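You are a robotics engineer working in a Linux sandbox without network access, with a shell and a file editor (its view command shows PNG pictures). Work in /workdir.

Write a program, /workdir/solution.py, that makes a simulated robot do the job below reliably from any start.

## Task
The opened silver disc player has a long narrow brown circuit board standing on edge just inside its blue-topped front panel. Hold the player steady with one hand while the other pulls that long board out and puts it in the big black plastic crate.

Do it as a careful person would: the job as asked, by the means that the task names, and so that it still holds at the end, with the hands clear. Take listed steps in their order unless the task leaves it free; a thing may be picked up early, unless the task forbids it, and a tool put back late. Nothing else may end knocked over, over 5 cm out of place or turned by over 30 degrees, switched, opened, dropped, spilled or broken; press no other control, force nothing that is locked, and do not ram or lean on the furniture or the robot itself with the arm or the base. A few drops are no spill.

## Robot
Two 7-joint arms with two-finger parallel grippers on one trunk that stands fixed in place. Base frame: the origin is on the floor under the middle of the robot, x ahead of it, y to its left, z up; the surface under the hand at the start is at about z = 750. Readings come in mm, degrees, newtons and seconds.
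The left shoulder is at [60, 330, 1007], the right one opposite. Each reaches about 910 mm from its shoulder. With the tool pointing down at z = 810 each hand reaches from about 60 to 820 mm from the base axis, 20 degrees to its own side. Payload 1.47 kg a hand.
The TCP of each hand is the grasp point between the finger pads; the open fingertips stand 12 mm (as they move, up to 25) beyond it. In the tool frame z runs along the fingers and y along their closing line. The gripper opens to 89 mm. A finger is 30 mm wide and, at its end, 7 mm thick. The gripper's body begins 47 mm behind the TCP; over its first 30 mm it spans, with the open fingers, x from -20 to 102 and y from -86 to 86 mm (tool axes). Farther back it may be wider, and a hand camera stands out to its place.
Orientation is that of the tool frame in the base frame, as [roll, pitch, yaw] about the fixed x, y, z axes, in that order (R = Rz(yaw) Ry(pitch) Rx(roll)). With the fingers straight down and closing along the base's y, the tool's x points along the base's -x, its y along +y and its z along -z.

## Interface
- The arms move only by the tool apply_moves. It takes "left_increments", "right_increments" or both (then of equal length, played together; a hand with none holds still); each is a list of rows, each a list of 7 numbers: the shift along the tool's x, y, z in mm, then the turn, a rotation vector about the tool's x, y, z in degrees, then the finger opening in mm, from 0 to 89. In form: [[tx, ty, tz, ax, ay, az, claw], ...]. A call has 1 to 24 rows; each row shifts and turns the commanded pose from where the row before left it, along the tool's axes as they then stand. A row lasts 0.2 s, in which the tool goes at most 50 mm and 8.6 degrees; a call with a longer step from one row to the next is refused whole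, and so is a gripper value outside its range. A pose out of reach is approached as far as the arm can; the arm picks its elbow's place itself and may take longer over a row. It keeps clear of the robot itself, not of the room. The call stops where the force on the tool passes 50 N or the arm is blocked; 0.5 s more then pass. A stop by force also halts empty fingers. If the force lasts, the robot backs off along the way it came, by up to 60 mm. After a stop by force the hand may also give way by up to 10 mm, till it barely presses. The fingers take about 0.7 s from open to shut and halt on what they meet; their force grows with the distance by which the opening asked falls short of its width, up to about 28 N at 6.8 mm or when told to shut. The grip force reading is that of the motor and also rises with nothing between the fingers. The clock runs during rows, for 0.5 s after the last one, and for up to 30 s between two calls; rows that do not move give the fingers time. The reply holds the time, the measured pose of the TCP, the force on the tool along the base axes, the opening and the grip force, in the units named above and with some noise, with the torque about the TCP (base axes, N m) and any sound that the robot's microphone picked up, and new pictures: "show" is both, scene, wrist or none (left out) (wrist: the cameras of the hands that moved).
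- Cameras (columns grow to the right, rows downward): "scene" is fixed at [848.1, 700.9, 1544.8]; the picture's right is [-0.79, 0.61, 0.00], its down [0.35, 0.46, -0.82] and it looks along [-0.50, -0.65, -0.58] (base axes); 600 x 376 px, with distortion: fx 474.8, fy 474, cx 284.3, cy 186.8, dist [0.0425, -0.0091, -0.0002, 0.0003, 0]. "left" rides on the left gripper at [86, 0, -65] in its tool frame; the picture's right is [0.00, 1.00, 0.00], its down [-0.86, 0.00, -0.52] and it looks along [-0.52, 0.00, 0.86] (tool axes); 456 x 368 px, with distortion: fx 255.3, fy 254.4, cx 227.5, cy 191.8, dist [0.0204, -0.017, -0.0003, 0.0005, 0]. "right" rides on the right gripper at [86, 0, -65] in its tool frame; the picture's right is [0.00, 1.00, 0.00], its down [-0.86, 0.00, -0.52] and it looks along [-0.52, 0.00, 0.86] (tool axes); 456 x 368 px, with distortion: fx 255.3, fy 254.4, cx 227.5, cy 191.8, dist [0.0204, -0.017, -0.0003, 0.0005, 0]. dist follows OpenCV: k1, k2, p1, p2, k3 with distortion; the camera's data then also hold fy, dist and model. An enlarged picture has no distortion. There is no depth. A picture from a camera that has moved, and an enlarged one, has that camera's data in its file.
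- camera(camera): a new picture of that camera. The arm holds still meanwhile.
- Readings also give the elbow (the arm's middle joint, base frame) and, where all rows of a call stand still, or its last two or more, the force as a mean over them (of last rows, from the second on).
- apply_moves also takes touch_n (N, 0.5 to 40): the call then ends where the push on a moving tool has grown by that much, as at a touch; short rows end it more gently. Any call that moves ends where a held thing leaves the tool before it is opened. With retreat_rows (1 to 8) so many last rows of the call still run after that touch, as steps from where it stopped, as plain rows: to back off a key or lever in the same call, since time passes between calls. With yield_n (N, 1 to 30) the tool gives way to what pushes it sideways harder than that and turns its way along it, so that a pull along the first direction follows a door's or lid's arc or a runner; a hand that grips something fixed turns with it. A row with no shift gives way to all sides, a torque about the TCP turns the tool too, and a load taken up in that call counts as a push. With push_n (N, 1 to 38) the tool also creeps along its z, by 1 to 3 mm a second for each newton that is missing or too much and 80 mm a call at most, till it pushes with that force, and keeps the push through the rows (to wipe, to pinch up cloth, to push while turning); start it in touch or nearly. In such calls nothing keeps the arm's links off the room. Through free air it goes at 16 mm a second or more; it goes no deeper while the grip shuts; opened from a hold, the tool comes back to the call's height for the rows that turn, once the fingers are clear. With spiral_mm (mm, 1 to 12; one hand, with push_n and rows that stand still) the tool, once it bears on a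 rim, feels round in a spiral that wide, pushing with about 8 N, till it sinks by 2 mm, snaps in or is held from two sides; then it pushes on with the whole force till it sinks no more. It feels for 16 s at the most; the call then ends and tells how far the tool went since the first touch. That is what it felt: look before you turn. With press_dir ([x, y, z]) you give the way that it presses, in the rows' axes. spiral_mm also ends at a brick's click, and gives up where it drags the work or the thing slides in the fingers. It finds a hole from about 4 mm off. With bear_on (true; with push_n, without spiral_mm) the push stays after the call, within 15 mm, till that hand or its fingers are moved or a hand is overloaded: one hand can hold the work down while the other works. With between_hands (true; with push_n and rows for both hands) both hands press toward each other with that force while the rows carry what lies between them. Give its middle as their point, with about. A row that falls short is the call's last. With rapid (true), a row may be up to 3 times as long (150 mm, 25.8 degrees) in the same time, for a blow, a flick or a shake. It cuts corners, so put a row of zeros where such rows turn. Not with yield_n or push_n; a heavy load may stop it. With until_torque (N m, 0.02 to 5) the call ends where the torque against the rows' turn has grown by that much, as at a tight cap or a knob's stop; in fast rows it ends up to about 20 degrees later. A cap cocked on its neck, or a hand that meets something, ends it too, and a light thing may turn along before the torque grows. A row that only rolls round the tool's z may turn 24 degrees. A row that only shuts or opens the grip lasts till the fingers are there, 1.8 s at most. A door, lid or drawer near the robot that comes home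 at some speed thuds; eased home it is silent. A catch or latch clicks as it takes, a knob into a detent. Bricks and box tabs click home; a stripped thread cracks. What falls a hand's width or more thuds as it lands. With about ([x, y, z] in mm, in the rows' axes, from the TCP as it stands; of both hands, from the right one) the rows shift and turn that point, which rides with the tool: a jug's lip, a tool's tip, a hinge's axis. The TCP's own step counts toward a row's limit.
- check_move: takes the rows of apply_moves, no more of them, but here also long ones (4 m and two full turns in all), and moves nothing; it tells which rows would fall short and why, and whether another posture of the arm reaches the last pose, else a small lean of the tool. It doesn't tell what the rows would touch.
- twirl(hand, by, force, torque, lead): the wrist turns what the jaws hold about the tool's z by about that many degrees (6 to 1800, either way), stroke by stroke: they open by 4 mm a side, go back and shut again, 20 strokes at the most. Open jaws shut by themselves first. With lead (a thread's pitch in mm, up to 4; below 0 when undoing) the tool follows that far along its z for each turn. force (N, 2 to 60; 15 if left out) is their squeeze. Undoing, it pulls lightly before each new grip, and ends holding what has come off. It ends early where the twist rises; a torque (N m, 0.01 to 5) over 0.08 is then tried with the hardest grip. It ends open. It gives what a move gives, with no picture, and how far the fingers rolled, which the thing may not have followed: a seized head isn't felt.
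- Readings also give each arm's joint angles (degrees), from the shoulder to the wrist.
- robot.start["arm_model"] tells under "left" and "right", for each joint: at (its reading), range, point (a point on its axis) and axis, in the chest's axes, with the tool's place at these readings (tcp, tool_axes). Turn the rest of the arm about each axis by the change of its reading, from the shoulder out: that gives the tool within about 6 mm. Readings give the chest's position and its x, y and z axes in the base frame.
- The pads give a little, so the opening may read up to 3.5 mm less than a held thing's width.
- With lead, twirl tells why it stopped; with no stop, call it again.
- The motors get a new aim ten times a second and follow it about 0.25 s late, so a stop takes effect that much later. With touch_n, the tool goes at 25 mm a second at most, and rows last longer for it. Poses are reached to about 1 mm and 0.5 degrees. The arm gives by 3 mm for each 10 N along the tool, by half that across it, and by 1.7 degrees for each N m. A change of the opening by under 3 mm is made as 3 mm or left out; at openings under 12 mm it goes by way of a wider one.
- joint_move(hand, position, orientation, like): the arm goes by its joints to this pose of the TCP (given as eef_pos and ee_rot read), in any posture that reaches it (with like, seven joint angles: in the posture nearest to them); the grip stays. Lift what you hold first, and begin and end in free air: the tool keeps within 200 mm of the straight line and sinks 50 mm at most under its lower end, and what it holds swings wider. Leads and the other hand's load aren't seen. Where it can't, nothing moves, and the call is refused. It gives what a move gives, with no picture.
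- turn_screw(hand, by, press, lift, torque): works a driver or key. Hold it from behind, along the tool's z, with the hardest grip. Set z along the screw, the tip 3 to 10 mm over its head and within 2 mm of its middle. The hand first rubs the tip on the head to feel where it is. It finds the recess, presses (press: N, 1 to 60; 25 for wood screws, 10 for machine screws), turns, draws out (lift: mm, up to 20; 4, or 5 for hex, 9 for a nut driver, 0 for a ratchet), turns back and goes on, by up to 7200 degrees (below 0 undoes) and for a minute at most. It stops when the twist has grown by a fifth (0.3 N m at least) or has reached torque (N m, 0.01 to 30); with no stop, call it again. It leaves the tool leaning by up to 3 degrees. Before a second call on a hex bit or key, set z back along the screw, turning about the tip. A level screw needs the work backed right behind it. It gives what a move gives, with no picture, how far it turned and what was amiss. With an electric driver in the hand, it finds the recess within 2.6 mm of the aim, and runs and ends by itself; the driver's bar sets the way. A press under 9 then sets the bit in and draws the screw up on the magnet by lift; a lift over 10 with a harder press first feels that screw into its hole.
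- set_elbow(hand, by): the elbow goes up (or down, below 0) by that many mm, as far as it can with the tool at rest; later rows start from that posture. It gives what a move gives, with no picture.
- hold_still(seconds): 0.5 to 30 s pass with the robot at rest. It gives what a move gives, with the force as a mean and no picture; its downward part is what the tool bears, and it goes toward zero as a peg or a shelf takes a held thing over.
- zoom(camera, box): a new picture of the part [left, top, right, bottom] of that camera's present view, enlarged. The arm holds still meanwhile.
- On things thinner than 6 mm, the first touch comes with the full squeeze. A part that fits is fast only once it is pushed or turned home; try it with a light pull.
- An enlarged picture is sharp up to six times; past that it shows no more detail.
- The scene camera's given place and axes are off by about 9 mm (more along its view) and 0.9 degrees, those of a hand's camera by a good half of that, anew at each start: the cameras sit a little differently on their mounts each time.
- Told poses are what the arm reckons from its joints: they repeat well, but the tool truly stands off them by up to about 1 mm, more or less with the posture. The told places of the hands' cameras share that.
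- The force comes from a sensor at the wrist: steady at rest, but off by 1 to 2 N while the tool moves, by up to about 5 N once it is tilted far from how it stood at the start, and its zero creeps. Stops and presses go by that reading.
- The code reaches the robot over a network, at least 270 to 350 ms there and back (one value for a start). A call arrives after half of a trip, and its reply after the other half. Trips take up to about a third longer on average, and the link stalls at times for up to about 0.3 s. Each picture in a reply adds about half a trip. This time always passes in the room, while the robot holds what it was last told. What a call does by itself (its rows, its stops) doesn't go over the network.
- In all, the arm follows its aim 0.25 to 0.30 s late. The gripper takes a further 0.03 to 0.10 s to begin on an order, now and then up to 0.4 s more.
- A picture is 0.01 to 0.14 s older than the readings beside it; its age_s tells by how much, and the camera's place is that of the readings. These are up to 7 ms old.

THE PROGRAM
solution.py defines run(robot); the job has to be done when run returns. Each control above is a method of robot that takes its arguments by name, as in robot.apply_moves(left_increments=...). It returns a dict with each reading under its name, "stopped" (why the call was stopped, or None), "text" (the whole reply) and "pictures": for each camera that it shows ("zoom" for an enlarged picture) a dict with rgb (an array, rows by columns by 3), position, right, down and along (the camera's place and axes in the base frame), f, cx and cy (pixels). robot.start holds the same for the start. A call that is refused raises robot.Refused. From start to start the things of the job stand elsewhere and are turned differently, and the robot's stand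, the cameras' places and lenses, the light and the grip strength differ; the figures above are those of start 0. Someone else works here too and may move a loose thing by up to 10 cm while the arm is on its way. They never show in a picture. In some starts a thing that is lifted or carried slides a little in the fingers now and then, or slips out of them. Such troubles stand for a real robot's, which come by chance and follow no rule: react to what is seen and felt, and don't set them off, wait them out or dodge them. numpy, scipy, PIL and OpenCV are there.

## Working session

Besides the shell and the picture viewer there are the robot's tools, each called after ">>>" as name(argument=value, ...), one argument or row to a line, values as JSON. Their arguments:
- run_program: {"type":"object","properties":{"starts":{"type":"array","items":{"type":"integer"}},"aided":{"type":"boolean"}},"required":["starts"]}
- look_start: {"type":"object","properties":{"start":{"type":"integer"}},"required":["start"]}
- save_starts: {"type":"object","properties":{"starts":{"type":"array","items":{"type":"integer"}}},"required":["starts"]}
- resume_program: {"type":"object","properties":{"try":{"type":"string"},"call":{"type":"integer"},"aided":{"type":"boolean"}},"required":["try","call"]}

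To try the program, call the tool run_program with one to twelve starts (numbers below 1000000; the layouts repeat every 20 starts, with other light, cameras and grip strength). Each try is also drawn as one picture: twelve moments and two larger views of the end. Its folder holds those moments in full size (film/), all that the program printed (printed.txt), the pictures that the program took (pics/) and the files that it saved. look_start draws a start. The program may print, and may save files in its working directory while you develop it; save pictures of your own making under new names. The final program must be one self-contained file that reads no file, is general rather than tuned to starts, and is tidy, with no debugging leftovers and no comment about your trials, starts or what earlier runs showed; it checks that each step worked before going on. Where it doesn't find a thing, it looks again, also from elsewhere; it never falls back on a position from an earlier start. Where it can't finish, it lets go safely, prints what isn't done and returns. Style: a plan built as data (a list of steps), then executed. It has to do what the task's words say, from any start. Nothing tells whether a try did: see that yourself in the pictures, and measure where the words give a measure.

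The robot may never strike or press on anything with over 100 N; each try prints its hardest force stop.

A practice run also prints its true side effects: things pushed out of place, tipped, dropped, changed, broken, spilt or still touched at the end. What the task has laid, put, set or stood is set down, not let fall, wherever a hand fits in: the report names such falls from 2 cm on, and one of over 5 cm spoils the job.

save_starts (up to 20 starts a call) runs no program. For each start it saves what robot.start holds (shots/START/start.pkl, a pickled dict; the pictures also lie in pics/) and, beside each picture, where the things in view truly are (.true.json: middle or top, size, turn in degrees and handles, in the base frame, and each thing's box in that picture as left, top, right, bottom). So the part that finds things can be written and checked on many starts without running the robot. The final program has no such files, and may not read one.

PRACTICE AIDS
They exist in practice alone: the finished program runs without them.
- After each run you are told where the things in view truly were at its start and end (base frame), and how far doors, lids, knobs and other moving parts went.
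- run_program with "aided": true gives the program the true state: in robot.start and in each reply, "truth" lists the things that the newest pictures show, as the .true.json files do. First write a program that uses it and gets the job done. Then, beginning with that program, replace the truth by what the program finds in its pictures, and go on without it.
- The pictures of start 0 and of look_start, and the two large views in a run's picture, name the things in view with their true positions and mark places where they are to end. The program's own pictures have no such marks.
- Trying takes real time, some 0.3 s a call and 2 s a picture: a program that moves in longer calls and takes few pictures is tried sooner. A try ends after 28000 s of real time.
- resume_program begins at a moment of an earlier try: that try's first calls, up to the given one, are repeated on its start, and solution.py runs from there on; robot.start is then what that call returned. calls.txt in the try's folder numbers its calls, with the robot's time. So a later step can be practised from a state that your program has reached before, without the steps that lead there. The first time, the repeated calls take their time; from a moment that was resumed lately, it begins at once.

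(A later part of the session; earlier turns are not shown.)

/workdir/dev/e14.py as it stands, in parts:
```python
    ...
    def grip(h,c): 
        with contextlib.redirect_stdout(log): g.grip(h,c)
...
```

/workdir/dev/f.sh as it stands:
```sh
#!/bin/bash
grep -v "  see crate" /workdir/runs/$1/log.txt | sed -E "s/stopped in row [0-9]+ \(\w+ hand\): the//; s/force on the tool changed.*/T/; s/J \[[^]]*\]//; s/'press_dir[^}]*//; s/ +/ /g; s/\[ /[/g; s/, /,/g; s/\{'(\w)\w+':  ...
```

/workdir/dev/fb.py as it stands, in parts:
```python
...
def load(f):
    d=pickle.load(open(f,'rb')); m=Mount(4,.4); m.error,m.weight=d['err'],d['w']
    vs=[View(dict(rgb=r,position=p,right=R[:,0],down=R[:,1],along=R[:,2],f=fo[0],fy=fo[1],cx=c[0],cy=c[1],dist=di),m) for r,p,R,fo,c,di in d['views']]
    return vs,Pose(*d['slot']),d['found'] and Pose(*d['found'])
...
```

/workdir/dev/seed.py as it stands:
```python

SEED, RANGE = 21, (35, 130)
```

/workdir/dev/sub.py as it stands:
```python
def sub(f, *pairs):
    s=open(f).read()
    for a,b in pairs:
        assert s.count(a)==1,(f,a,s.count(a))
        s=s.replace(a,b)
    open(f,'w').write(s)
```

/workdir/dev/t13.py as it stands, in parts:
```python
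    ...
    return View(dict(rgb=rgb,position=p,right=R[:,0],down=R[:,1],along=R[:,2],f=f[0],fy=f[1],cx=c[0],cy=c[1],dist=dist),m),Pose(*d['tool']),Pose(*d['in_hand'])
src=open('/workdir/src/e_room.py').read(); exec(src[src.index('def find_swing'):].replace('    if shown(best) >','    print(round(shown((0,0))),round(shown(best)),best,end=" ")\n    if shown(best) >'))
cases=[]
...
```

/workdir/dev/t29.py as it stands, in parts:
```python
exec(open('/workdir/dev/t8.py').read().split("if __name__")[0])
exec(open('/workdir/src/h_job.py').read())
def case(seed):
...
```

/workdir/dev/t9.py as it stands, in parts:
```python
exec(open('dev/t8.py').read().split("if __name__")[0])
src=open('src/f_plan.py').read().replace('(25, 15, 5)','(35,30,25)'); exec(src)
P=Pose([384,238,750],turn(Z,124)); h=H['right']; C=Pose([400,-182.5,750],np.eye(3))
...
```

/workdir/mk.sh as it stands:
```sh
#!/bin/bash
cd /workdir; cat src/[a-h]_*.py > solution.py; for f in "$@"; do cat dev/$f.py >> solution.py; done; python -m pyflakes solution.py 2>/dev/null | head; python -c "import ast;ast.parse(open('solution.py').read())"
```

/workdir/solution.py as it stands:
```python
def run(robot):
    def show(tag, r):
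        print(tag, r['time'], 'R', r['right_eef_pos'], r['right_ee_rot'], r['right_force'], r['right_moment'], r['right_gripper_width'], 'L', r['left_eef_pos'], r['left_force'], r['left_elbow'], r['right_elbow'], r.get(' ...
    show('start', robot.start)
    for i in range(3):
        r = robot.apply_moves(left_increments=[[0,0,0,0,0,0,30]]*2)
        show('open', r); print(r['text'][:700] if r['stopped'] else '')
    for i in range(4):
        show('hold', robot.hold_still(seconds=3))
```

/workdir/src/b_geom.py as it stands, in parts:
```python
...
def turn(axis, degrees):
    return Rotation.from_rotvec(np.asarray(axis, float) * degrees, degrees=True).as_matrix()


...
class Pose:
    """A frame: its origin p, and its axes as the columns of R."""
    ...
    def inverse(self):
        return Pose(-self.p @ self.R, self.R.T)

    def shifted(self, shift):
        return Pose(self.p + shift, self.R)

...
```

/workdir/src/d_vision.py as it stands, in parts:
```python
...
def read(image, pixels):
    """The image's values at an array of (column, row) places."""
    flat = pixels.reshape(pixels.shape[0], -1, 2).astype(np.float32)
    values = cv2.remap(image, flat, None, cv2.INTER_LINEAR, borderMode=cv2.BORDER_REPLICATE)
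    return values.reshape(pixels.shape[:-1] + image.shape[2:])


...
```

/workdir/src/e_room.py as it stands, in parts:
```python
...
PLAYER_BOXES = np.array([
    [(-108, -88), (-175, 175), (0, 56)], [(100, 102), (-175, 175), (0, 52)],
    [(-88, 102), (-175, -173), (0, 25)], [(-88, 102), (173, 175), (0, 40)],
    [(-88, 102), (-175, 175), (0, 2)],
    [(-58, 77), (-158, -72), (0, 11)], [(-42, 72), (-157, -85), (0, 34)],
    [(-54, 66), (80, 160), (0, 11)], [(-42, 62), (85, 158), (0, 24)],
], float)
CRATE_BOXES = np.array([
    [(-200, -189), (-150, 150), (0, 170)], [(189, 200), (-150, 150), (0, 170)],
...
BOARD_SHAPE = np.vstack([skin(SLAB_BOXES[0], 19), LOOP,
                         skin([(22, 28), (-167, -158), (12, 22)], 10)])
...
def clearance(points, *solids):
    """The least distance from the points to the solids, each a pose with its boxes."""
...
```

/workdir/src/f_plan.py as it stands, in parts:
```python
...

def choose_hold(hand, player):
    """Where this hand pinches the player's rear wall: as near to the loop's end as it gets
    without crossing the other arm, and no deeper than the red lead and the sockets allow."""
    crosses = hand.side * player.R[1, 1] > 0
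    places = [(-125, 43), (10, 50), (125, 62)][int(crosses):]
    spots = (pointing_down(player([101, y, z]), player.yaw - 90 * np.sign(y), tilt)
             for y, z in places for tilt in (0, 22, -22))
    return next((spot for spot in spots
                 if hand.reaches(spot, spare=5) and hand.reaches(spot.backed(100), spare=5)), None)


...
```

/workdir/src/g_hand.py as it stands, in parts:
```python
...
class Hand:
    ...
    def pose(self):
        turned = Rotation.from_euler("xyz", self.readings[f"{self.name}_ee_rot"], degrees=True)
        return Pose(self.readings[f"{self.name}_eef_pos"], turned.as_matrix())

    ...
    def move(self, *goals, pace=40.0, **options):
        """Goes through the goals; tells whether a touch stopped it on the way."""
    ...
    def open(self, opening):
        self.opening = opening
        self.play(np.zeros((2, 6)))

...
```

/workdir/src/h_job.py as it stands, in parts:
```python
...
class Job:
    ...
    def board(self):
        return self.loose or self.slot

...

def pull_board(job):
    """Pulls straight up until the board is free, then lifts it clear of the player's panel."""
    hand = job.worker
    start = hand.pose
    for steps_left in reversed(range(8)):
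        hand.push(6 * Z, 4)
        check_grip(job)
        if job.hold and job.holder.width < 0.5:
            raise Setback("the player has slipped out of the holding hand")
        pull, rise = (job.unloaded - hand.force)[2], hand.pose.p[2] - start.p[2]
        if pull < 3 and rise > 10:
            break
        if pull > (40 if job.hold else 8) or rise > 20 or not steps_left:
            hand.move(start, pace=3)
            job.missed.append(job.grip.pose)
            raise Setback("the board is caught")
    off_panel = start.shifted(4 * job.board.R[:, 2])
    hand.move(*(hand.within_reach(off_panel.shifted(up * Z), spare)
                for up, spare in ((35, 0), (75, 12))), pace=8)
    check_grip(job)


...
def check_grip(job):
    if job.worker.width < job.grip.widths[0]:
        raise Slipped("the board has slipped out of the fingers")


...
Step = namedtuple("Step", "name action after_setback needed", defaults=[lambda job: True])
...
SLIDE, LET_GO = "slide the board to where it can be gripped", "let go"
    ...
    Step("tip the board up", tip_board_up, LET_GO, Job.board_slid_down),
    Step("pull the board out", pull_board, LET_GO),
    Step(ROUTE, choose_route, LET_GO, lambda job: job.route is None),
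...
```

```bash
cd /workdir && rm -rf old/src_v8 && cp -r src old/src_v8 && cat dev/sub.py && cat > /tmp/e.py <<'E'
exec(open('dev/sub.py').read())
sub('src/e_room.py',
('''CRATE_BOXES = np.array([''','''UNDER_BOARDS = np.array([[(-58, 77), (-158, -72), (0, 6)], [(-54, 66), (80, 160), (0, 6)]], float)
CRATE_BOXES = np.array(['''))
sub('src/f_plan.py',
('''def choose_hold(hand, player):''','''def way_from_under(board, player):
    """The least level shift after which no part of the board is under the player's other boards,
    or None if none is needed or the walls allow none."""
    shape, walls, under = board(BOARD_SHAPE), (player, PLAYER_BOXES[:4]), (player, UNDER_BOARDS)
    if clearance(shape, under) > 3:
        return None
    tightest = min(clearance(shape, walls), 1) - 0.5
    shifts = (far * turn(Z, player.yaw + way) @ X
              for far in range(2, 21, 2) for way in range(0, 360, 30))
    return next((shift for shift in shifts if clearance(shape + shift, under) > 5
                 and clearance(shape + shift, walls) > tightest), None)


def choose_hold(hand, player):'''))
sub('src/h_job.py',
('''def pull_board(job):''','''def draw_board_free(job):
    """A fallen board may have got under the edge of another, and would lift that with it."""
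    hand = job.worker
    shift = way_from_under(hand.pose @ job.grip.in_hand, job.player.pose)
    if shift is not None:
        hand.move(hand.pose.shifted(shift), pace=1.5, touch_n=3)
        check_grip(job)


def pull_board(job):'''),
('''    Step("pull the board out",''','''    Step("draw the board free", draw_board_free, LET_GO, lambda job: job.loose),
    Step("pull the board out",'''))
E
python /tmp/e.py; echo "SEED, RANGE = 21, (6000, 7000)
PL=(384,238)" > dev/seed.py; ./mk.sh; cat > dev/t40.py <<'E'
import sys, glob, pickle
sys.path.insert(0,'/workdir')
from solution import *
np.set_printoptions(precision=1,suppress=True)
for f in sorted(glob.glob('/workdir/runs/*/fb*.pkl')):
    d=pickle.load(open(f,'rb'))
    if not d.get('found') or 'slot' not in d: continue
    b=Pose(*d['found']); pl=Pose(*d['slot'])@SLOT.inverse(); q=pl.inverse()@b
    if abs(q.p[0])>110 or abs(q.p[1])>170: continue
    s=way_from_under(b,pl)
    print(f[14:], q.p, 'lean', round(np.degrees(np.arctan2(b.R[2,2],-b.R[2,0]))), 'under %.1f'%clearance(b(BOARD_SHAPE),(pl,UNDER_BOARDS)), 'walls %.1f'%clearance(b(BOARD_SHAPE),(pl,PLAYER_BOXES[:4])), None if s is None else s@pl.R)
E
python dev/t40.py
```

```text
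def sub(f, *pairs):
    s=open(f).read()
    for a,b in pairs:
        assert s.count(a)==1,(f,a,s.count(a))
        s=s.replace(a,b)
    open(f,'w').write(s)
020_start1/fb1.pkl [-86.4   5.9  29.4] lean 7 under 3.5 walls -1.8 None
022_start2/fb1.pkl [-22.1  31.5  38.3] lean 76 under 6.8 walls 1.3 None
022_start2/fb2.pkl [-22.5  31.8  38.6] lean 76 under 7.6 walls 1.1 None
022_start2/fb3.pkl [-22.3  31.6  38.1] lean 76 under 6.9 walls 0.8 None
022_start2/fb4.pkl [-22.5  32.3  38.5] lean 76 under 7.4 walls 1.1 None
022_start2/fb5.pkl [-22.2  32.1  38.5] lean 76 under 7.4 walls 1.1 None
022_start2/fb6.pkl [-22.3  32.5  38.5] lean 76 under 7.4 walls 1.0 None
022_start4/fb1.pkl [-82.    5.2  27. ] lean 22 under 6.3 walls -2.4 None
022_start5/fb1.pkl [-69.8  -4.1  17.2] lean 47 under -1.6 walls 1.9 None
022_start5/fb2.pkl [-66.9  -1.3  18.9] lean 65 under -1.2 walls 0.3 None
022_start5/fb3.pkl [-67.  -36.2  18.3] lean 87 under 0.3 walls 0.8 None
022_start5/fb4.pkl [-45.2 -34.4  19.2] lean 90 under 2.7 walls 1.5 None
022_start6/fb1.pkl [-52.8  24.1  39.8] lean 88 under 30.3 walls 7.3 None
022_start6/fb2.pkl [-52.8  23.2  39.4] lean 87 under 28.8 walls 7.9 None
022_start6/fb3.pkl [-53.1  23.1  39. ] lean 87 under 28.4 walls 7.8 None
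022_start6/fb4.pkl [-53.   23.5  39. ] lean 87 under 28.4 walls 7.9 None
022_start6/fb5.pkl [-53.1  23.4  38.8] lean 87 under 28.4 walls 7.9 None
022_start6/fb6.pkl [-53.3  23.   38.7] lean 87 under 28.1 walls 7.6 None
022_start7/fb1.pkl [-70.4  -5.4  17. ] lean 47 under -1.8 walls 0.4 None
025_start2/fb1.pkl [-76.6  28.9  43.9] lean 36 under 7.5 walls -0.4 None
025_start5/fb1.pkl [-41.6 -27.1  30.3] lean -89 under 14.4 walls 5.9 None
025_start5/fb2.pkl [-38.  -23.7  29.6] lean -91 under 13.3 walls 3.1 None
025_start6/fb1.pkl [-64.6  18.9  43.4] lean 37 under 7.5 walls -0.2 None
027_start5/fb1.pkl [-67.2  -1.2  18.2] lean 66 under -1.3 walls -0.1 None
027_start5/fb2.pkl [-64.4 -17.4  20.4] lean 88 under 6.0 walls 0.3 None
027_start5/fb3.pkl [-14.2  -4.8  54.7] lean 88 under 61.0 walls -1.2 None
029_start5/fb1.pkl [-66.7  -1.5  17.7] lean 66 under -1.6 walls 0.3 None
029_start5/fb2.pkl [-70.6  12.8  21.5] lean 44 under 0.1 walls -0.3 None
030_start5/fb1.pkl [-66.3  -1.7  17.9] lean 66 under -1.9 walls 0.9 None
030_start5/fb2.pkl [-7.8 12.1 55.1] lean 87 under 51.7 walls -0.8 None
031_start6/fb1.pkl [-51.8  22.9  38.5] lean 88 under 28.1 walls 7.5 None
031_start6/fb2.pkl [-52.2  23.9  37.8] lean 87 under 27.2 walls 7.5 None
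033_start0/fb1.pkl [-86.8  -3.1  30.9] lean 5 under 5.5 walls -2.0 None
033_start0/fb2.pkl [-70.4  -3.7  16.7] lean 47 under -1.5 walls 2.3 None
033_start0/fb3.pkl [-70.   -3.7  16.7] lean 47 under -1.6 walls 2.2 None
033_start0/fb4.pkl [-69.8  -3.9  16.7] lean 47 under -1.7 walls 2.1 None
033_start0/fb5.pkl [-69.9  -4.   16.7] lean 47 under -1.6 walls 1.9 None
033_start0/fb6.pkl [-70.1  -3.8  16.7] lean 47 under -1.5 walls 2.2 None
033_start1/fb1.pkl [-70.1  -2.6  17. ] lean 47 under -2.0 walls 2.0 None
033_start1/fb2.pkl [-70.1  -3.6  17.9] lean 47 under -1.0 walls 2.4 None
033_start2/fb1.pkl [-84.8   3.   32.1] lean 11 under 1.8 walls -2.3 [-0. -8.  0.]
033_start2/fb2.pkl [-84.7   3.   31.1] lean 12 under 1.8 walls -1.8 [-0. -8.  0.]
033_start2/fb3.pkl [-84.7   2.8  31.2] lean 12 under 1.2 walls -2.0 [ 0. -8.  0.]
033_start20/fb1.pkl [-38.1  98.9  52. ] lean 84 under 35.4 walls -0.0 None
033_start7/fb1.pkl [-30.6 -12.7  35.1] lean -88 under 14.2 walls 1.6 None
036_start0/fb1.pkl [-67.2  -5.6  20.2] lean 63 under -1.2 walls 0.4 None
036_start0/fb2.pkl [-6.4  4.3 55.1] lean 88 under 61.2 walls -0.4 None
036_start1/fb1.pkl [-70.4  -6.7  19.1] lean 46 under -0.8 walls -0.7 None
036_start1/fb2.pkl [-7.9 -6.  55.8] lean 86 under 56.1 walls -0.0 None
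036_start2/fb1.pkl [-81.1   7.2  26.6] lean 12 under 1.4 walls -1.7 [  0. -12.   0.]
036_start4/fb1.pkl [-82.6   3.5  27.9] lean 19 under 7.4 walls -1.7 None
036_start9/fb1.pkl [-61.2  -2.2  39.1] lean -15 under 20.0 walls 4.5 None
036_start9/fb11.pkl [-57.1  -5.5  59.8] lean -177 under 20.3 walls 13.3 None
036_start9/fb12.pkl [-60.5  -3.8  39.6] lean -14 under 19.6 walls 6.5 None
036_start9/fb13.pkl [-60.1  -3.5  40.7] lean -14 under 19.3 walls 6.1 None
036_start9/fb14.pkl [-60.9  -3.2  35.7] lean -15 under 17.7 walls 2.5 None
036_start9/fb19.pkl [-60.2  -3.5  40.8] lean -14 under 19.5 walls 5.6 None
036_start9/fb20.pkl [-60.5  -4.1  36.5] lean -15 under 19.6 walls 3.7 None
036_start9/fb4.pkl [-57.6  -0.9  58.1] lean -178 under 19.7 walls 12.7 None
036_start9/fb5.pkl [-60.2  -3.1  44. ] lean 166 under 19.8 walls 5.6 None
036_start9/fb6.pkl [-60.6  -3.2  36.3] lean -15 under 19.2 walls 2.7 None
036_start9/fb7.pkl [-60.8  -3.4  35.8] lean -14 under 17.4 walls 2.3 None
036_start9/fb8.pkl [-60.6  -3.4  37. ] lean -14 under 19.3 walls 2.6 None
037_start1/fb1.pkl [-70.4  -2.   17.8] lean 47 under -1.2 walls 2.2 None
037_start1/fb2.pkl [-72.2  -3.1  20.9] lean 44 under 2.8 walls -0.0 None
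037_start1/fb3.pkl [-8.8 -6.  55. ] lean 92 under 48.8 walls -0.6 None
037_start9/fb1.pkl [-69.7  -1.3  16.9] lean 48 under -1.7 walls 2.7 None
043_start1/fb1.pkl [-65.   -3.3  17.3] lean 82 under 7.3 walls -0.1 None
043_start1/fb2.pkl [-65.   -2.2  16.1] lean 82 under 4.3 walls -0.1 None
043_start1/fb3.pkl [-6.7  6.5 55. ] lean 88 under 57.1 walls -0.6 None
043_start140/fb1.pkl [-70.2  -2.3  17.5] lean 47 under -1.1 walls 2.8 None
043_start140/fb2.pkl [-11.9  -2.9  55.8] lean 92 under 61.6 walls 0.3 None
043_start16/fb1.pkl [-75.3   9.1  27.3] lean 24 under 6.5 walls -1.1 None
043_start18/fb1.pkl [-79.2   7.1  27.8] lean 3 under 5.1 walls -0.9 None
043_start3/fb1.pkl [35.8 -1.3 25.3] lean 124 under 7.8 walls 10.7 None
043_start9/fb1.pkl [-69.7  -2.6  17.1] lean 47 under -1.5 walls 2.7 None
043_start9/fb2.pkl [-76.1 -25.2  38.9] lean -144 under 11.3 walls -2.7 None
044_start11/fb1.pkl [-70.   -5.2  18. ] lean 47 under -1.0 walls 0.7 None
044_start11/fb2.pkl [-14.6 -25.3  56.3] lean -88 under 53.9 walls 1.0 None
044_start14/fb1.pkl [-82.    3.   28.3] lean 20 under 8.6 walls -3.0 None
044_start140/fb1.pkl [-68.1  -4.8  21.5] lean 63 under -0.8 walls 0.6 None
044_start140/fb2.pkl [-6.8  6.1 55.8] lean 88 under 58.1 walls 0.4 None
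044_start5/fb1.pkl [-69.6  -5.5  18.1] lean 47 under -1.3 walls 0.3 None
044_start5/fb2.pkl [-16.8 -25.5  56.4] lean -89 under 52.3 walls 1.1 None
044_start7/fb1.pkl [-67.2  -5.4  18.7] lean 66 under -1.1 walls 0.1 None
044_start7/fb2.pkl [-5.5  5.9 55.1] lean 87 under 55.9 walls -0.8 None
044_start7/fb3.pkl [-104.6  111.7   93.5] lean -89 under 16.5 walls 12.2 None
044_start9/fb1.pkl [-75.6   0.3  19.4] lean 36 under -0.4 walls 0.2 [-0. -6.  0.]
044_start9/fb2.pkl [-2.1 18.6 55.4] lean -89 under 58.2 walls 0.1 None
047_start100/fb1.pkl [-61.5 -25.5  24.3] lean -87 under 12.3 walls 2.7 None
047_start100/fb10.pkl [-61.9 -26.3  24.3] lean -87 under 12.9 walls 3.3 None
047_start100/fb11.pkl [-61.7 -26.2  24. ] lean -87 under 12.5 walls 3.0 None
047_start100/fb12.pkl [-61.7 -26.1  24.2] lean -87 under 12.9 walls 2.9 None
047_start100/fb2.pkl [-61.8 -26.4  23.8] lean -87 under 12.4 walls 3.0 None
047_start100/fb3.pkl [-61.7 -26.3  24.7] lean -87 under 13.6 walls 3.4 None
047_start100/fb4.pkl [-62. -26.  24.] lean -87 under 12.8 walls 2.8 None
047_start100/fb5.pkl [-61.8 -26.2  23.9] lean -87 under 12.3 walls 3.0 None
047_start100/fb6.pkl [-61.9 -26.1  24.4] lean -86 under 13.2 walls 3.1 None
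047_start100/fb7.pkl [-61.7 -26.3  24.2] lean -87 under 12.9 walls 3.1 None
047_start100/fb8.pkl [-61.8 -26.3  24. ] lean -87 under 12.5 walls 3.0 None
047_start100/fb9.pkl [-61.6 -26.4  24.6] lean -87 under 13.5 walls 3.3 None
047_start2/fb1.pkl [-69.7  -4.5  17. ] lean 47 under -1.4 walls 1.4 None
047_start2/fb2.pkl [-11.8 -30.2  55.3] lean -89 under 52.4 walls 0.1 None
048_start100/fb1.pkl [-67.6 -25.9  23.1] lean 93 under 11.3 walls 0.4 None
050_start100/fb1.pkl [-67.7 -26.4  23.4] lean 93 under 12.1 walls 0.4 None
050_start100/fb2.pkl [-62.  -25.9  23.8] lean -86 under 12.4 walls 2.8 None
050_start100/fb3.pkl [-51.3 -27.6  23.2] lean -91 under 12.1 walls 1.7 None
051_start100/fb1.pkl [-68.7 -26.1  23.9] lean -87 under 12.3 walls -0.2 None
051_start100/fb2.pkl [-47.8 -27.3  23.4] lean -91 under 12.2 walls 1.4 None
051_start100/fb3.pkl [-49.1 -28.   24.3] lean -93 under 11.9 walls 1.8 None
052_start0/fb1.pkl [-67.2  -5.8  20.9] lean 63 under -1.2 walls 0.3 None
052_start0/fb2.pkl [-5.3  3.8 54.9] lean 88 under 59.2 walls -0.8 None
052_start13/fb1.pkl [-49.   16.8  47.9] lean 74 under 21.4 walls 2.8 None
052_start16/fb1.pkl [-12.8  33.6  31.7] lean 90 under 13.7 walls 0.7 None
052_start20/fb1.pkl [-70.9  -3.9  17. ] lean 47 under -2.0 walls 0.5 None
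052_start20/fb2.pkl [-69.5  -2.   16.9] lean 47 under -1.7 walls 3.1 None
052_start20/fb3.pkl [-69.5  -0.3  17. ] lean 47 under -1.6 walls 2.9 None
052_start20/fb4.pkl [-6.5 14.6 55.5] lean 91 under 58.3 walls 0.1 None
052_start4/fb1.pkl [-2.8 31.7 31.7] lean 90 under 12.8 walls 1.9 None
052_start60/fb1.pkl [-67.5  -6.3  20.8] lean 63 under -0.3 walls -0.5 None
052_start60/fb2.pkl [-6.2 11.5 55.9] lean 88 under 56.5 walls 0.4 None
052_start80/fb1.pkl [-68.1  -3.6  21.1] lean 65 under 0.0 walls -0.8 None
052_start80/fb2.pkl [-6.6  7.5 56. ] lean 88 under 52.8 walls 0.1 None
053_start120/fb1.pkl [-89.1  -0.2  31.9] lean 7 under 5.4 walls -5.0 None
053_start120/fb2.pkl [-67.   -8.6  20.8] lean 63 under -0.7 walls -0.1 None
053_start120/fb3.pkl [-63.7 -40.9  98.5] lean 70 under -2.0 walls -0.1 [  0. -16.   0.]
054_start80/fb1.pkl [-65.7  -9.4  18.3] lean 66 under -2.2 walls 0.7 None
054_start80/fb2.pkl [ 12.1 -98.5  55.6] lean 90 under 47.4 walls 0.4 None
055_start120/fb1.pkl [-66.9 -13.   20. ] lean 64 under -1.5 walls 0.1 None
055_start120/fb2.pkl [-60.3  -6.   12.9] lean 118 under 6.0 walls 2.9 None
056_start80/fb1.pkl [-65.6  -9.4  18.3] lean 66 under -2.2 walls 0.8 None
056_start80/fb2.pkl [-6.   7.4 55.4] lean 88 under 52.7 walls -0.2 None
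057_start120/fb1.pkl [-68.  -12.4  19.6] lean 64 under -0.9 walls -0.4 None
057_start120/fb2.pkl [-5.5  3.5 55.2] lean 88 under 64.0 walls -0.5 None
059_start10/fb1.pkl [-71.1   9.2  26.5] lean 6 under -0.7 walls 3.6 None
059_start11/fb1.pkl [-70.   -4.3  17.6] lean 47 under -1.4 walls 1.6 None
059_start11/fb2.pkl [-19.5  -8.   56.3] lean -89 under 53.7 walls 0.2 None
059_start12/fb1.pkl [-84.    4.5  25.2] lean 16 under -0.5 walls -2.9 [ -0. -10.   0.]
059_start15/fb1.pkl [-70.2  -3.8  17.1] lean 47 under -2.0 walls 2.1 None
059_start15/fb2.pkl [ -8.9 -37.8  56.8] lean -89 under 51.4 walls 1.7 None
059_start160/fb1.pkl [-41.8   3.5  28.7] lean 91 under 13.4 walls 9.2 None
059_start17/fb1.pkl [-69.5  -0.4  16.9] lean 47 under -1.5 walls 2.6 None
059_start17/fb2.pkl [-1.7 14.  55.9] lean -89 under 61.3 walls 0.4 None
059_start6/fb1.pkl [-82.5  10.5  27.9] lean 19 under 7.5 walls -1.9 None
059_start9/fb1.pkl [-69.9  -2.8  17. ] lean 47 under -1.4 walls 2.5 None
059_start9/fb2.pkl [-1.5 15.9 55.4] lean -90 under 59.6 walls 0.1 None
```

```bash
cd /workdir && cat > dev/t41.py <<'E'
import sys, glob, pickle
sys.path.insert(0,'/workdir')
from solution import *
np.set_printoptions(precision=1,suppress=True,linewidth=200)
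d=pickle.load(open('/workdir/runs/059_start10/fb1.pkl','rb'))
b=Pose(*d['found']); pl=Pose(*d['slot'])@SLOT.inverse(); q=pl.inverse()@b
S=q(BOARD_SHAPE); I=Pose([0,0,0],np.eye(3))
print(S[-8:], q(LOOP[-3:]))
for dx in (0,-2,-4,-6,-8):
    print(dx, [ '%5.1f/%4.1f'%(clearance(S+[dx,dy,0],(I,UNDER_BOARDS)),clearance(S+[dx,dy,0],(I,PLAYER_BOXES[:4]))) for dy in range(0,-20,-2)])
E
python dev/t41.py
```

```text
[[ -65.4 -158.8   10.4]
 [ -55.5 -159.3   11.5]
 [ -64.9 -149.8   10.1]
 [ -55.  -150.3   11.2]
 [ -64.8 -159.     4.4]
 [ -54.8 -159.5    5.5]
 [ -64.3 -150.     4.2]
 [ -54.4 -150.5    5.3]] [[ -59.4 -155.2   12.8]
 [ -59.6 -155.2   10.8]
 [ -59.8 -155.2    8.8]]
0 [' -0.7/ 3.6', ' -0.7/ 5.5', ' -0.7/ 5.6', ' -0.7/ 5.6', '  0.5/ 5.5', '  2.5/ 3.5', '  4.5/ 1.5', '  5.8/-0.5', '  5.8/-0.2', '  5.8/-0.4']
-2 [' -0.7/ 3.6', ' -0.7/ 3.6', ' -0.7/ 3.6', ' -0.7/ 3.6', '  0.5/ 3.6', '  2.5/ 3.5', '  4.5/ 1.5', '  6.5/-0.5', '  7.8/-0.2', '  7.8/-0.4']
-4 ['  0.4/ 1.6', '  0.4/ 1.6', '  0.4/ 1.6', '  0.4/ 1.6', '  0.6/ 1.6', '  2.5/ 1.6', '  4.5/ 1.5', '  6.5/-0.5', '  8.5/-0.2', '  9.8/-0.4']
-6 ['  2.4/-0.4', '  2.4/-0.4', '  2.4/-0.4', '  2.4/-0.4', '  2.4/-0.4', '  3.4/-0.4', '  5.1/-0.4', '  6.9/-0.5', '  8.8/-0.4', ' 10.7/-0.4']
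-8 ['  4.4/-2.4', '  4.4/-2.4', '  4.4/-2.4', '  4.4/-2.4', '  4.4/-2.4', '  5.0/-2.4', '  6.3/-2.4', '  7.8/-2.4', '  9.5/-2.4', ' 11.4/-2.4']
```

```bash
cd /workdir && cat > /tmp/e.py <<'E'
exec(open('dev/sub.py').read())
s=open('src/f_plan.py').read()
a=s.index('def way_from_under'); b=s.index('def choose_hold')
s=s[:a]+'''def way_from_under(board, player):
    """The level shift that draws the board from under the player's other boards, as far as
    the walls allow."""
    shape, walls, under = board(BOARD_SHAPE), (player, PLAYER_BOXES[:4]), (player, UNDER_BOARDS)
    tightest = min(clearance(shape, walls), 1) - 0.5
    shifts = (far * turn(Z, player.yaw + way) @ X
              for far in range(0, 17, 2) for way in range(0, 360, 30))
    return max((shift for shift in shifts if clearance(shape + shift, walls) > tightest),
               key=lambda shift: min(clearance(shape + shift, under), 4) - np.hypot(*shift[:2]) / 8)


'''+s[b:]
open('src/f_plan.py','w').write(s)
sub('src/h_job.py',
('''    if shift is not None:
''','''    if shift.any():
'''))
sub('dev/t40.py',("    print(f[14:]","    if s.any(): print(f[14:]"))
E
python /tmp/e.py; ./mk.sh; python dev/t40.py; ./mk.sh trace drop seed x7
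```

```text
022_start5/fb1.pkl [-69.8  -4.1  17.2] lean 47 under -1.6 walls 1.9 [-2. -0.  0.]
022_start7/fb1.pkl [-70.4  -5.4  17. ] lean 47 under -1.8 walls 0.4 [-2.  0.  0.]
029_start5/fb2.pkl [-70.6  12.8  21.5] lean 44 under 0.1 walls -0.3 [-1.  -1.7 -0. ]
033_start0/fb2.pkl [-70.4  -3.7  16.7] lean 47 under -1.5 walls 2.3 [-2.  0.  0.]
033_start0/fb3.pkl [-70.   -3.7  16.7] lean 47 under -1.6 walls 2.2 [-1.7  1.   0. ]
033_start0/fb4.pkl [-69.8  -3.9  16.7] lean 47 under -1.7 walls 2.1 [-2.  0.  0.]
033_start0/fb5.pkl [-69.9  -4.   16.7] lean 47 under -1.6 walls 1.9 [-1.7  1.   0. ]
033_start0/fb6.pkl [-70.1  -3.8  16.7] lean 47 under -1.5 walls 2.2 [-1.7 -1.   0. ]
033_start1/fb1.pkl [-70.1  -2.6  17. ] lean 47 under -2.0 walls 2.0 [-1.   1.7 -0. ]
033_start1/fb2.pkl [-70.1  -3.6  17.9] lean 47 under -1.0 walls 2.4 [-1.7 -1.  -0. ]
033_start2/fb1.pkl [-84.8   3.   32.1] lean 11 under 1.8 walls -2.3 [-0. -8.  0.]
033_start2/fb2.pkl [-84.7   3.   31.1] lean 12 under 1.8 walls -1.8 [-0. -8.  0.]
033_start2/fb3.pkl [-84.7   2.8  31.2] lean 12 under 1.2 walls -2.0 [ 0. -8.  0.]
036_start1/fb1.pkl [-70.4  -6.7  19.1] lean 46 under -0.8 walls -0.7 [-3.5  2.  -0. ]
036_start2/fb1.pkl [-81.1   7.2  26.6] lean 12 under 1.4 walls -1.7 [  0. -10.   0.]
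037_start1/fb1.pkl [-70.4  -2.   17.8] lean 47 under -1.2 walls 2.2 [-1.   1.7 -0. ]
037_start9/fb1.pkl [-69.7  -1.3  16.9] lean 48 under -1.7 walls 2.7 [-2. -0.  0.]
043_start140/fb1.pkl [-70.2  -2.3  17.5] lean 47 under -1.1 walls 2.8 [-2.  0.  0.]
043_start9/fb1.pkl [-69.7  -2.6  17.1] lean 47 under -1.5 walls 2.7 [-2.  0.  0.]
044_start11/fb1.pkl [-70.   -5.2  18. ] lean 47 under -1.0 walls 0.7 [-2. -0. -0.]
044_start5/fb1.pkl [-69.6  -5.5  18.1] lean 47 under -1.3 walls 0.3 [-2.  0.  0.]
044_start9/fb1.pkl [-75.6   0.3  19.4] lean 36 under -0.4 walls 0.2 [-0. -6.  0.]
047_start2/fb1.pkl [-69.7  -4.5  17. ] lean 47 under -1.4 walls 1.4 [-2. -0.  0.]
052_start20/fb2.pkl [-69.5  -2.   16.9] lean 47 under -1.7 walls 3.1 [-2. -0.  0.]
052_start20/fb3.pkl [-69.5  -0.3  17. ] lean 47 under -1.6 walls 2.9 [-2. -0.  0.]
053_start120/fb3.pkl [-63.7 -40.9  98.5] lean 70 under -2.0 walls -0.1 [  0. -14.   0.]
055_start120/fb1.pkl [-66.9 -13.   20. ] lean 64 under -1.5 walls 0.1 [-1.   1.7 -0. ]
059_start10/fb1.pkl [-71.1   9.2  26.5] lean 6 under -0.7 walls 3.6 [ -0. -12.   0.]
059_start11/fb1.pkl [-70.   -4.3  17.6] lean 47 under -1.4 walls 1.6 [-1.7 -1.   0. ]
059_start12/fb1.pkl [-84.    4.5  25.2] lean 16 under -0.5 walls -2.9 [-0. -8.  0.]
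059_start15/fb1.pkl [-70.2  -3.8  17.1] lean 47 under -2.0 walls 2.1 [-1.7  1.   0. ]
059_start17/fb1.pkl [-69.5  -0.4  16.9] lean 47 under -1.5 walls 2.6 [-2. -0.  0.]
059_start9/fb1.pkl [-69.9  -2.8  17. ] lean 47 under -1.4 walls 2.5 [-1.7  1.   0. ]
```

```bash
cd /workdir && cat > /tmp/e.py <<'E'
exec(open('dev/sub.py').read())
sub('src/f_plan.py',("for far in range(0, 17, 2) for way","for far in (0, *range(4, 17, 2)) for way"))
E
python /tmp/e.py; ./mk.sh; python dev/t40.py; ./mk.sh trace drop seed x7
```

```text
022_start5/fb1.pkl [-69.8  -4.1  17.2] lean 47 under -1.6 walls 1.9 [-2.   3.5  0. ]
022_start7/fb1.pkl [-70.4  -5.4  17. ] lean 47 under -1.8 walls 0.4 [-2.   3.5  0. ]
033_start0/fb2.pkl [-70.4  -3.7  16.7] lean 47 under -1.5 walls 2.3 [-2.   3.5 -0. ]
033_start0/fb4.pkl [-69.8  -3.9  16.7] lean 47 under -1.7 walls 2.1 [-2.   3.5 -0. ]
033_start2/fb1.pkl [-84.8   3.   32.1] lean 11 under 1.8 walls -2.3 [-0. -8.  0.]
033_start2/fb2.pkl [-84.7   3.   31.1] lean 12 under 1.8 walls -1.8 [-0. -8.  0.]
033_start2/fb3.pkl [-84.7   2.8  31.2] lean 12 under 1.2 walls -2.0 [ 0. -8.  0.]
036_start1/fb1.pkl [-70.4  -6.7  19.1] lean 46 under -0.8 walls -0.7 [-3.5  2.  -0. ]
036_start2/fb1.pkl [-81.1   7.2  26.6] lean 12 under 1.4 walls -1.7 [  0. -10.   0.]
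037_start9/fb1.pkl [-69.7  -1.3  16.9] lean 48 under -1.7 walls 2.7 [-2.  -3.5 -0. ]
043_start140/fb1.pkl [-70.2  -2.3  17.5] lean 47 under -1.1 walls 2.8 [-2.   3.5 -0. ]
043_start9/fb1.pkl [-69.7  -2.6  17.1] lean 47 under -1.5 walls 2.7 [-2.   3.5 -0. ]
044_start11/fb1.pkl [-70.   -5.2  18. ] lean 47 under -1.0 walls 0.7 [-2.   3.5 -0. ]
044_start5/fb1.pkl [-69.6  -5.5  18.1] lean 47 under -1.3 walls 0.3 [-2.   3.5 -0. ]
044_start9/fb1.pkl [-75.6   0.3  19.4] lean 36 under -0.4 walls 0.2 [-0. -6.  0.]
047_start2/fb1.pkl [-69.7  -4.5  17. ] lean 47 under -1.4 walls 1.4 [-2.   3.5  0. ]
052_start20/fb2.pkl [-69.5  -2.   16.9] lean 47 under -1.7 walls 3.1 [-2.   3.5  0. ]
052_start20/fb3.pkl [-69.5  -0.3  17. ] lean 47 under -1.6 walls 2.9 [-2.   3.5  0. ]
053_start120/fb3.pkl [-63.7 -40.9  98.5] lean 70 under -2.0 walls -0.1 [  0. -14.   0.]
059_start10/fb1.pkl [-71.1   9.2  26.5] lean 6 under -0.7 walls 3.6 [ -0. -12.   0.]
059_start12/fb1.pkl [-84.    4.5  25.2] lean 16 under -0.5 walls -2.9 [-0. -8.  0.]
059_start17/fb1.pkl [-69.5  -0.4  16.9] lean 47 under -1.5 walls 2.6 [-2.   3.5  0. ]
```

>>> resume_program(
  try="059_start10",
  call=58,
  aided=true,
)

```text
start 10: the program ran to its end; ended at 215 s after 29 calls; force stops 0; side effects: front board was dropped, not set down; long front panel board was let fall 12 cm into its place; picture: runs/061_start10/film.png
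truly, at the start (base frame, mm): opened disc player middle [384.0, 238.0, 778.0], turned 124.0 degrees; long front panel board middle [433.0, 180.0, 781.0], turned 124.0 degrees; plastic crate middle [400.0, -182.0, 835.0], turned -180.0 degrees; white loom plug middle [277.0, 227.0, 770.0], turned 124.0 degrees; red wiring loom middle [334.0, 299.0, 772.0]; green logic board middle [281.0, 176.0, 766.0], turned 124.0 degrees
truly, at the end (base frame, mm): opened disc player middle [384.0, 238.0, 778.0], turned 124.0 degrees; long front panel board middle [415.0, 186.0, 777.0], turned 121.0 degrees; plastic crate middle [400.0, -182.0, 835.0], turned -180.0 degrees; tied cable bundle middle [390.0, 530.0, 756.0], turned 115.0 degrees; adapter cover middle [530.0, -460.0, 787.0], turned 102.0 degrees; dusty circuit board middle [390.0, -640.0, 757.0], turned 87.0 degrees; wall adapter middle [525.0, -469.0, 761.0], turned 102.0 degrees; red wiring loom middle [335.0, 299.0, 772.0]; fan rotor middle [550.0, -600.0, 763.0], turned to 0.0 degrees (shut 0.0, open 360.0); cooling fan middle [550.0, -600.0, 762.0], turned 90.0 degrees; power supply board middle [474.0, 310.0, 772.0], turned 124.0 degrees
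truly, parts that move: fan rotor turns from 0 (shut) to 360 (open) degrees: 0 at the start, 0 to 0 on the way, 0 at the end
Could not grip the board: a finger met something on the way to the board.
Could not see the board in the crate: it lies elsewhere.
Not done: could not see the board in the crate; the board may not be in the crate.
```

```bash
cd /workdir && dev/f.sh 061_start10 | head -40; grep -n -A14 "^measure" runs/061_start10/log.txt | cut -c1-200
```

```text
 146.1 l 23 [441. 140.8 1017.2] [-179.9 -27.9 97. ] F [1.2 0.3 0.3] w 88.8 
 148.4 l 4 [426.9 250.2 1003.9] [179.8 -3. 96.8] F [0.4 0.2 0. ] w 88.8 
 151.4 l 8 [476.4 206.7 1011.9] [-179.7 -9.1 43.4] F [0.1 0.4 0. ] w 88.8 
 board [402.6 168.5 775.9] in player [-67.2 22.8 26.1] x [0.12,-0.03,-0.99] y [0.05,1.0,-0.02] [36,30,41]
 159.4 l 14 [347.5 519.7 1119.2] [180. -0.2 -44.7] F [0.2 0. 0. ] w 88.8 
share the work between the hands
measure where the board is
grip the board
 184.8 r 6 [358.9 131. 917.6] [-173.6 -1.3 31.1] F [0. 0.3 0.9] w 88.3 
 187.6 r 3 [366.8 136.1 841.7] [-174.1 -1.6 30.6] F [0. 0.2 0.6] w 14.4 
 189.6 r 2 t3 [366. 138.4 825.7] [-174. -1.6 30.8] F [-0.5 0.1 1. ] w 14.4 T
 !! Setback('a finger met something on the way to the board')
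 grip right 293 [354.9 144.4 796.7] 14 crate
let go
 191.3 r 4 [367. 135.2 850.2] [-173.9 -1.6 30.8] F [-0.3 0.3 0.3] w 14.4 
 193.3 r 6 [367.6 135.3 990. ] [-173.9 -1.6 30.8] F [-0.2 0.3 0. ] w 14.4 
find the board again
 board [415.2 173.8 775.9] in player [-71.1 9.6 26.1] x [0.1,-0.03,-0.99] y [0.05,1.0,-0.03] [44,43,46]
 T opened d [384.0,238.0,778.0] 124.0 0
 TRUE [415.0,186.0,777.0] 121.0 3 est [412.8 184.7 776.2] 6
 213.3 r 19 [352.2 -520.1 1119.5] [-179.9 -0.1 45.2] F [-0.1 0.7 0.4] w 88.8 
 !! Setback('it lies elsewhere')
11:measure where the board is
12-   169.8 r 17  [ 417.6  146.9 1030.1] [179.9 -28.2 124.2] F [-0.2  1.   0.5] w 88.3 J [38, 19, 7, 88, 27, 71, -89]  
13-   172.1 r 4  [ 357.4  235.9 1015.4] [-179.9   -3.1  123.8] F [-0.1  0.5  0.4] w 88.3 J [58, 34, 6, 62, 0, 82, -61]  
14-   175.9 r 12  [ 443.6  208.2 1022.6] [179.7  -9.1  43.6] F [-0.4  0.4  0.4] w 88.3 J [60, 32, -8, 67, 2, 72, 10]  
15-   see disc player True (array([379.8, 237.9, 750.4]), 123.6) 2 
16-   see disc player True (array([380.4, 237.3, 749.8]), 123.7) 3 
17-   see disc player True (array([383.4, 238.3, 750. ]), 123.7) 4 
18-grip the board
19-   184.8 r 6  [358.9 131.  917.6] [-173.6   -1.3   31.1] F [0.  0.3 0.9] w 88.3 J [64, 15, -10, 107, 10, 54, 18]  
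20-   see disc player True (array([383.9, 238.2, 749.8]), 123.8) 5 [ 3.2  4.2  7.  -0.   0.2 -0.2]
21-   187.6 r 3  [366.8 136.1 841.7] [-174.1   -1.6   30.6] F [0.  0.2 0.6] w 14.4 J [63, 23, -8, 110, 11, 44, 17]  
22-   189.6 r 2 {'touch_n': 3} [366.  138.4 825.7] [-174.    -1.6   30.8] F [-0.5  0.1  1. ] w 14.4 J [62, 25, -8, 110, 12, 42, 16] stopped in row 2 (right hand): the force on the tool changed by as m
23-  !! Setback('a finger met something on the way to the board')
24-   grip right 293 [354.9 144.4 796.7] 14 crate
25-let go
```

```bash
cd /workdir && echo "SEED, RANGE = 21, (35, 130)" > dev/seed.py; ./mk.sh trace drop seed
```

```text
(no output)
```

>>> run_program(
  starts=[10,12],
  aided=true,
)

```text
start 10: the program ran to its end; ended at 269 s after 109 calls; force stops 0; side effects: none; picture: runs/062_start10/film.png
truly, at the start (base frame, mm): opened disc player middle [384.0, 238.0, 778.0], turned 124.0 degrees; long front panel board middle [433.0, 180.0, 781.0], turned 124.0 degrees; plastic crate middle [400.0, -182.0, 835.0], turned -180.0 degrees; white loom plug middle [277.0, 227.0, 770.0], turned 124.0 degrees; red wiring loom middle [334.0, 299.0, 772.0]; green logic board middle [281.0, 176.0, 766.0], turned 124.0 degrees
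truly, at the end (base frame, mm): opened disc player middle [383.0, 239.0, 778.0], turned 124.0 degrees; long front panel board middle [372.0, -200.0, 774.0], turned 96.0 degrees; plastic crate middle [400.0, -182.0, 835.0], turned -180.0 degrees; tied cable bundle middle [390.0, 530.0, 756.0], turned 115.0 degrees; adapter cover middle [530.0, -460.0, 787.0], turned 102.0 degrees; dusty circuit board middle [390.0, -640.0, 757.0], turned 87.0 degrees; wall adapter middle [525.0, -469.0, 761.0], turned 102.0 degrees; red wiring loom middle [334.0, 299.0, 772.0]; fan rotor middle [550.0, -600.0, 763.0], turned to 0.0 degrees (shut 0.0, open 360.0); cooling fan middle [550.0, -600.0, 762.0], turned 90.0 degrees; power supply board middle [473.0, 311.0, 772.0], turned 124.0 degrees
truly, parts that move: fan rotor turns from 0 (shut) to 360 (open) degrees: 0 at the start, 0 to 0 on the way, 0 at the end
dropped at 127 [546.3 269.4 934. ]
Could not lift the board: forced.
Could not see the board in the crate: it lies elsewhere.
Done: the board lies in the crate.

start 12: the program ran to its end; ended at 268 s after 108 calls; force stops 0; side effects: none; picture: runs/062_start12/film.png
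truly, at the start (base frame, mm): opened disc player middle [384.0, 238.0, 778.0], turned 124.0 degrees; long front panel board middle [433.0, 180.0, 781.0], turned 124.0 degrees; plastic crate middle [400.0, -182.0, 835.0], turned -180.0 degrees; white loom plug middle [277.0, 227.0, 770.0], turned 124.0 degrees; green logic board middle [281.0, 176.0, 766.0], turned 124.0 degrees; red wiring loom middle [334.0, 299.0, 772.0]; power supply board middle [474.0, 310.0, 772.0], turned 124.0 degrees
truly, at the end (base frame, mm): opened disc player middle [384.0, 239.0, 778.0], turned 124.0 degrees; long front panel board middle [371.0, -199.0, 774.0], turned 97.0 degrees; plastic crate middle [400.0, -182.0, 835.0], turned -180.0 degrees; tied cable bundle middle [390.0, 530.0, 756.0], turned 115.0 degrees; adapter cover middle [530.0, -460.0, 787.0], turned 102.0 degrees; dusty circuit board middle [390.0, -640.0, 757.0], turned 87.0 degrees; wall adapter middle [525.0, -469.0, 761.0], turned 102.0 degrees; red wiring loom middle [334.0, 299.0, 772.0]; fan rotor middle [550.0, -600.0, 763.0], turned to 0.0 degrees (shut 0.0, open 360.0); cooling fan middle [550.0, -600.0, 762.0], turned 90.0 degrees; power supply board middle [474.0, 311.0, 772.0], turned 124.0 degrees
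truly, parts that move: fan rotor turns from 0 (shut) to 360 (open) degrees: 0 at the start, 0 to 0 on the way, 0 at the end
dropped at 86 [550.3 271.  896.1]
Could not lift the board: forced.
Could not see the board in the crate: it lies elsewhere.
Done: the board lies in the crate.
```

```bash
cd /workdir && for r in 062_start10 062_start12; do dev/f.sh $r | awk '/^ board/{n++} n==1' | head -22; done
```

```text
 board [424.8 166. 774.8] in player [-83.5 5.9 24.7] x [0.28,-0.02,-0.96] y [0.0,1.0,-0.02] [50,45,45]
 T opened d [384.0,238.0,778.0] 124.0 0
 TRUE [422.0,177.0,778.0] 124.0 11 est [421.9 176.5 776.9] 16
 140.1 r 19 [347.5 -520.9 1119.2] [179.7 -0.6 44.8] F [-0.2 -0.1 -0.2] w 88.3 
 !! Setback('it lies elsewhere')
share the work between the hands
hold the player
measure where the board is
grip the board
 186.7 r 11 [546. 220.7 913.8] [179.2 -26.2 88.4] F [-0.7 -0.1 0.6] w 88.3 
 189.5 r 3 [546.4 253.2 846.3] [179.7 -25.7 88.1] F [-0.5 0.2 0.3] w 16.4 
 192.1 r 2 t3 [548.7 272.6 807.4] [179. -26. 88.4] F [0.2 0.1 0.4] w 16.4 
 195.9 r 12 y1 [548.5 272.5 809. ] [178.8 -26.3 88.5] F [-0.1 0.6 1.9] w 4.3 
 grip right 147 [549.5 272.8 805.7] 16 crate
draw the board free
pull the board out
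 197.6 r 4 [548.1 272.7 813.9] [178.8 -26.3 88.5] F [-0.1 0.3 0. ] w 4.3 
 200.1 r 4 [547.5 273.3 818.9] [178.8 -26.3 88.5] F [-0.4 0.3 -0.2] w 4.3 
 201.8 r 4 [547.7 273.6 825.5] [178.8 -26.3 88.5] F [-0.4 0.4 0. ] w 4.3 
 204.6 r 9 [546.2 275.3 886.2] [178.8 -26.3 88.5] F [-0.1 0.4 -0.1] w 4.3 
lift the board
 207.3 r 9 [527. 251.7 1036.7] [178.9 -26.2 88.5] F [-0.3 0.6 -0.6] w 4.3 
 board [426.9 165.6 774. ] in player [-83.6 3.6 24.2] x [0.29,-0.02,-0.96] y [0.0,1.0,-0.02] [50,48,44]
 T opened d [384.0,238.0,778.0] 124.0 0
 TRUE [426.0,179.0,778.0] 124.0 12 est [424. 176.1 776.2] 17
 140.3 r 19 [350.4 -517.8 1120.2] [179.7 0. 44.9] F [-0.2 0.3 -0.2] w 88.9 
 !! Setback('it lies elsewhere')
share the work between the hands
hold the player
measure where the board is
grip the board
 187.5 r 11 [548.5 222. 914.4] [179.1 -25.7 88.4] F [0.1 -0.3 -0.7] w 88.9 
 190.3 r 3 [549.8 254.5 847.5] [178.3 -25.8 88.8] F [0.1 0. -0.8] w 16.6 
 193.1 r 2 t3 [551.2 274.2 806.5] [178.7 -26.2 88.6] F [-0.3 0.2 -0.5] w 16.6 
 196.5 r 12 y1 [551.5 275.7 807.9] [178.5 -26.4 88.6] F [0.1 -0.1 -0.8] w 4.3 
 grip right 165 [552.5 273.8 806.1] 17 crate
draw the board free
pull the board out
 198.2 r 4 [550.6 275.5 814. ] [178.5 -26.4 88.6] F [-0.2 0.3 -0.9] w 4.3 
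 200.1 r 4 [551.1 275.7 820.3] [178.5 -26.4 88.6] F [-0.3 -0.1 -1.3] w 4.3 
 203.0 r 10 [550.3 278.5 884.1] [178.5 -26.4 88.6] F [-0.2 -0.1 -1.1] w 4.3 
lift the board
 205.7 r 9 [527.7 249.7 1037. ] [178.6 -26.4 88.5] F [0.2 0.2 -0.9] w 4.3 
carry the board
```

```bash
cd /workdir && cat > dev/x8.py <<'E'

# ---- development: begin with a loose board, the camera's mount as it had been learned
def _first(job):
    d = _pk.load(open(FB, 'rb'))
    job.player.pose = Pose(*d['slot']) @ SLOT.inverse(); job.crate.pose = Pose([PL[0] + 16, PL[1] - 420.5, 750], np.eye(3))
    job.worker = job.hands[HAND]; job.worker.mount.error, job.worker.mount.weight = d['err'], d['w']
    job.loose = Pose(*d['found'])
PLAN[0] = PLAN[0]._replace(action=_first)
MOST_ROUNDS = 2
E
python - <<'E'
import pickle, numpy as np
d=pickle.load(open('/workdir/runs/059_start10/fb1.pkl','rb'))
d={k:d[k] for k in ('slot','err','w','found')}
open('/workdir/dev/seed.py','w').write("\nSEED, RANGE = 21, (6000, 7000)\nPL=(384,238); HAND=1\n_D=%r\n"%pickle.dumps(d))
E
sed -i "s/_pk.load(open(FB, 'rb'))/_pk.loads(_D)/" dev/x8.py; ./mk.sh trace drop seed x8
```

```text
(no output)
```

>>> resume_program(
  try="059_start10",
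  call=58,
  aided=true,
)

```text
start 10: the program ran to its end; ended at 270 s after 51 calls; force stops 0; side effects: power board came off; picture: runs/063_start10/film.png
truly, at the start (base frame, mm): opened disc player middle [384.0, 238.0, 778.0], turned 124.0 degrees; long front panel board middle [433.0, 180.0, 781.0], turned 124.0 degrees; plastic crate middle [400.0, -182.0, 835.0], turned -180.0 degrees; white loom plug middle [277.0, 227.0, 770.0], turned 124.0 degrees; red wiring loom middle [334.0, 299.0, 772.0]; green logic board middle [281.0, 176.0, 766.0], turned 124.0 degrees
truly, at the end (base frame, mm): opened disc player middle [383.0, 239.0, 778.0], turned 124.0 degrees; long front panel board middle [374.0, -215.0, 775.0], turned 133.0 degrees; plastic crate middle [400.0, -182.0, 835.0], turned -180.0 degrees; tied cable bundle middle [390.0, 530.0, 756.0], turned 115.0 degrees; adapter cover middle [530.0, -460.0, 787.0], turned 102.0 degrees; dusty circuit board middle [390.0, -640.0, 757.0], turned 87.0 degrees; wall adapter middle [525.0, -469.0, 761.0], turned 102.0 degrees; red wiring loom middle [335.0, 301.0, 772.0]; fan rotor middle [550.0, -600.0, 763.0], turned to 0.0 degrees (shut 0.0, open 360.0); cooling fan middle [550.0, -600.0, 762.0], turned 90.0 degrees; power supply board middle [472.0, 319.0, 772.0], turned 124.0 degrees
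truly, parts that move: fan rotor turns from 0 (shut) to 360 (open) degrees: 0 at the start, 0 to 0 on the way, 0 at the end
Done: the board lies in the crate.
```

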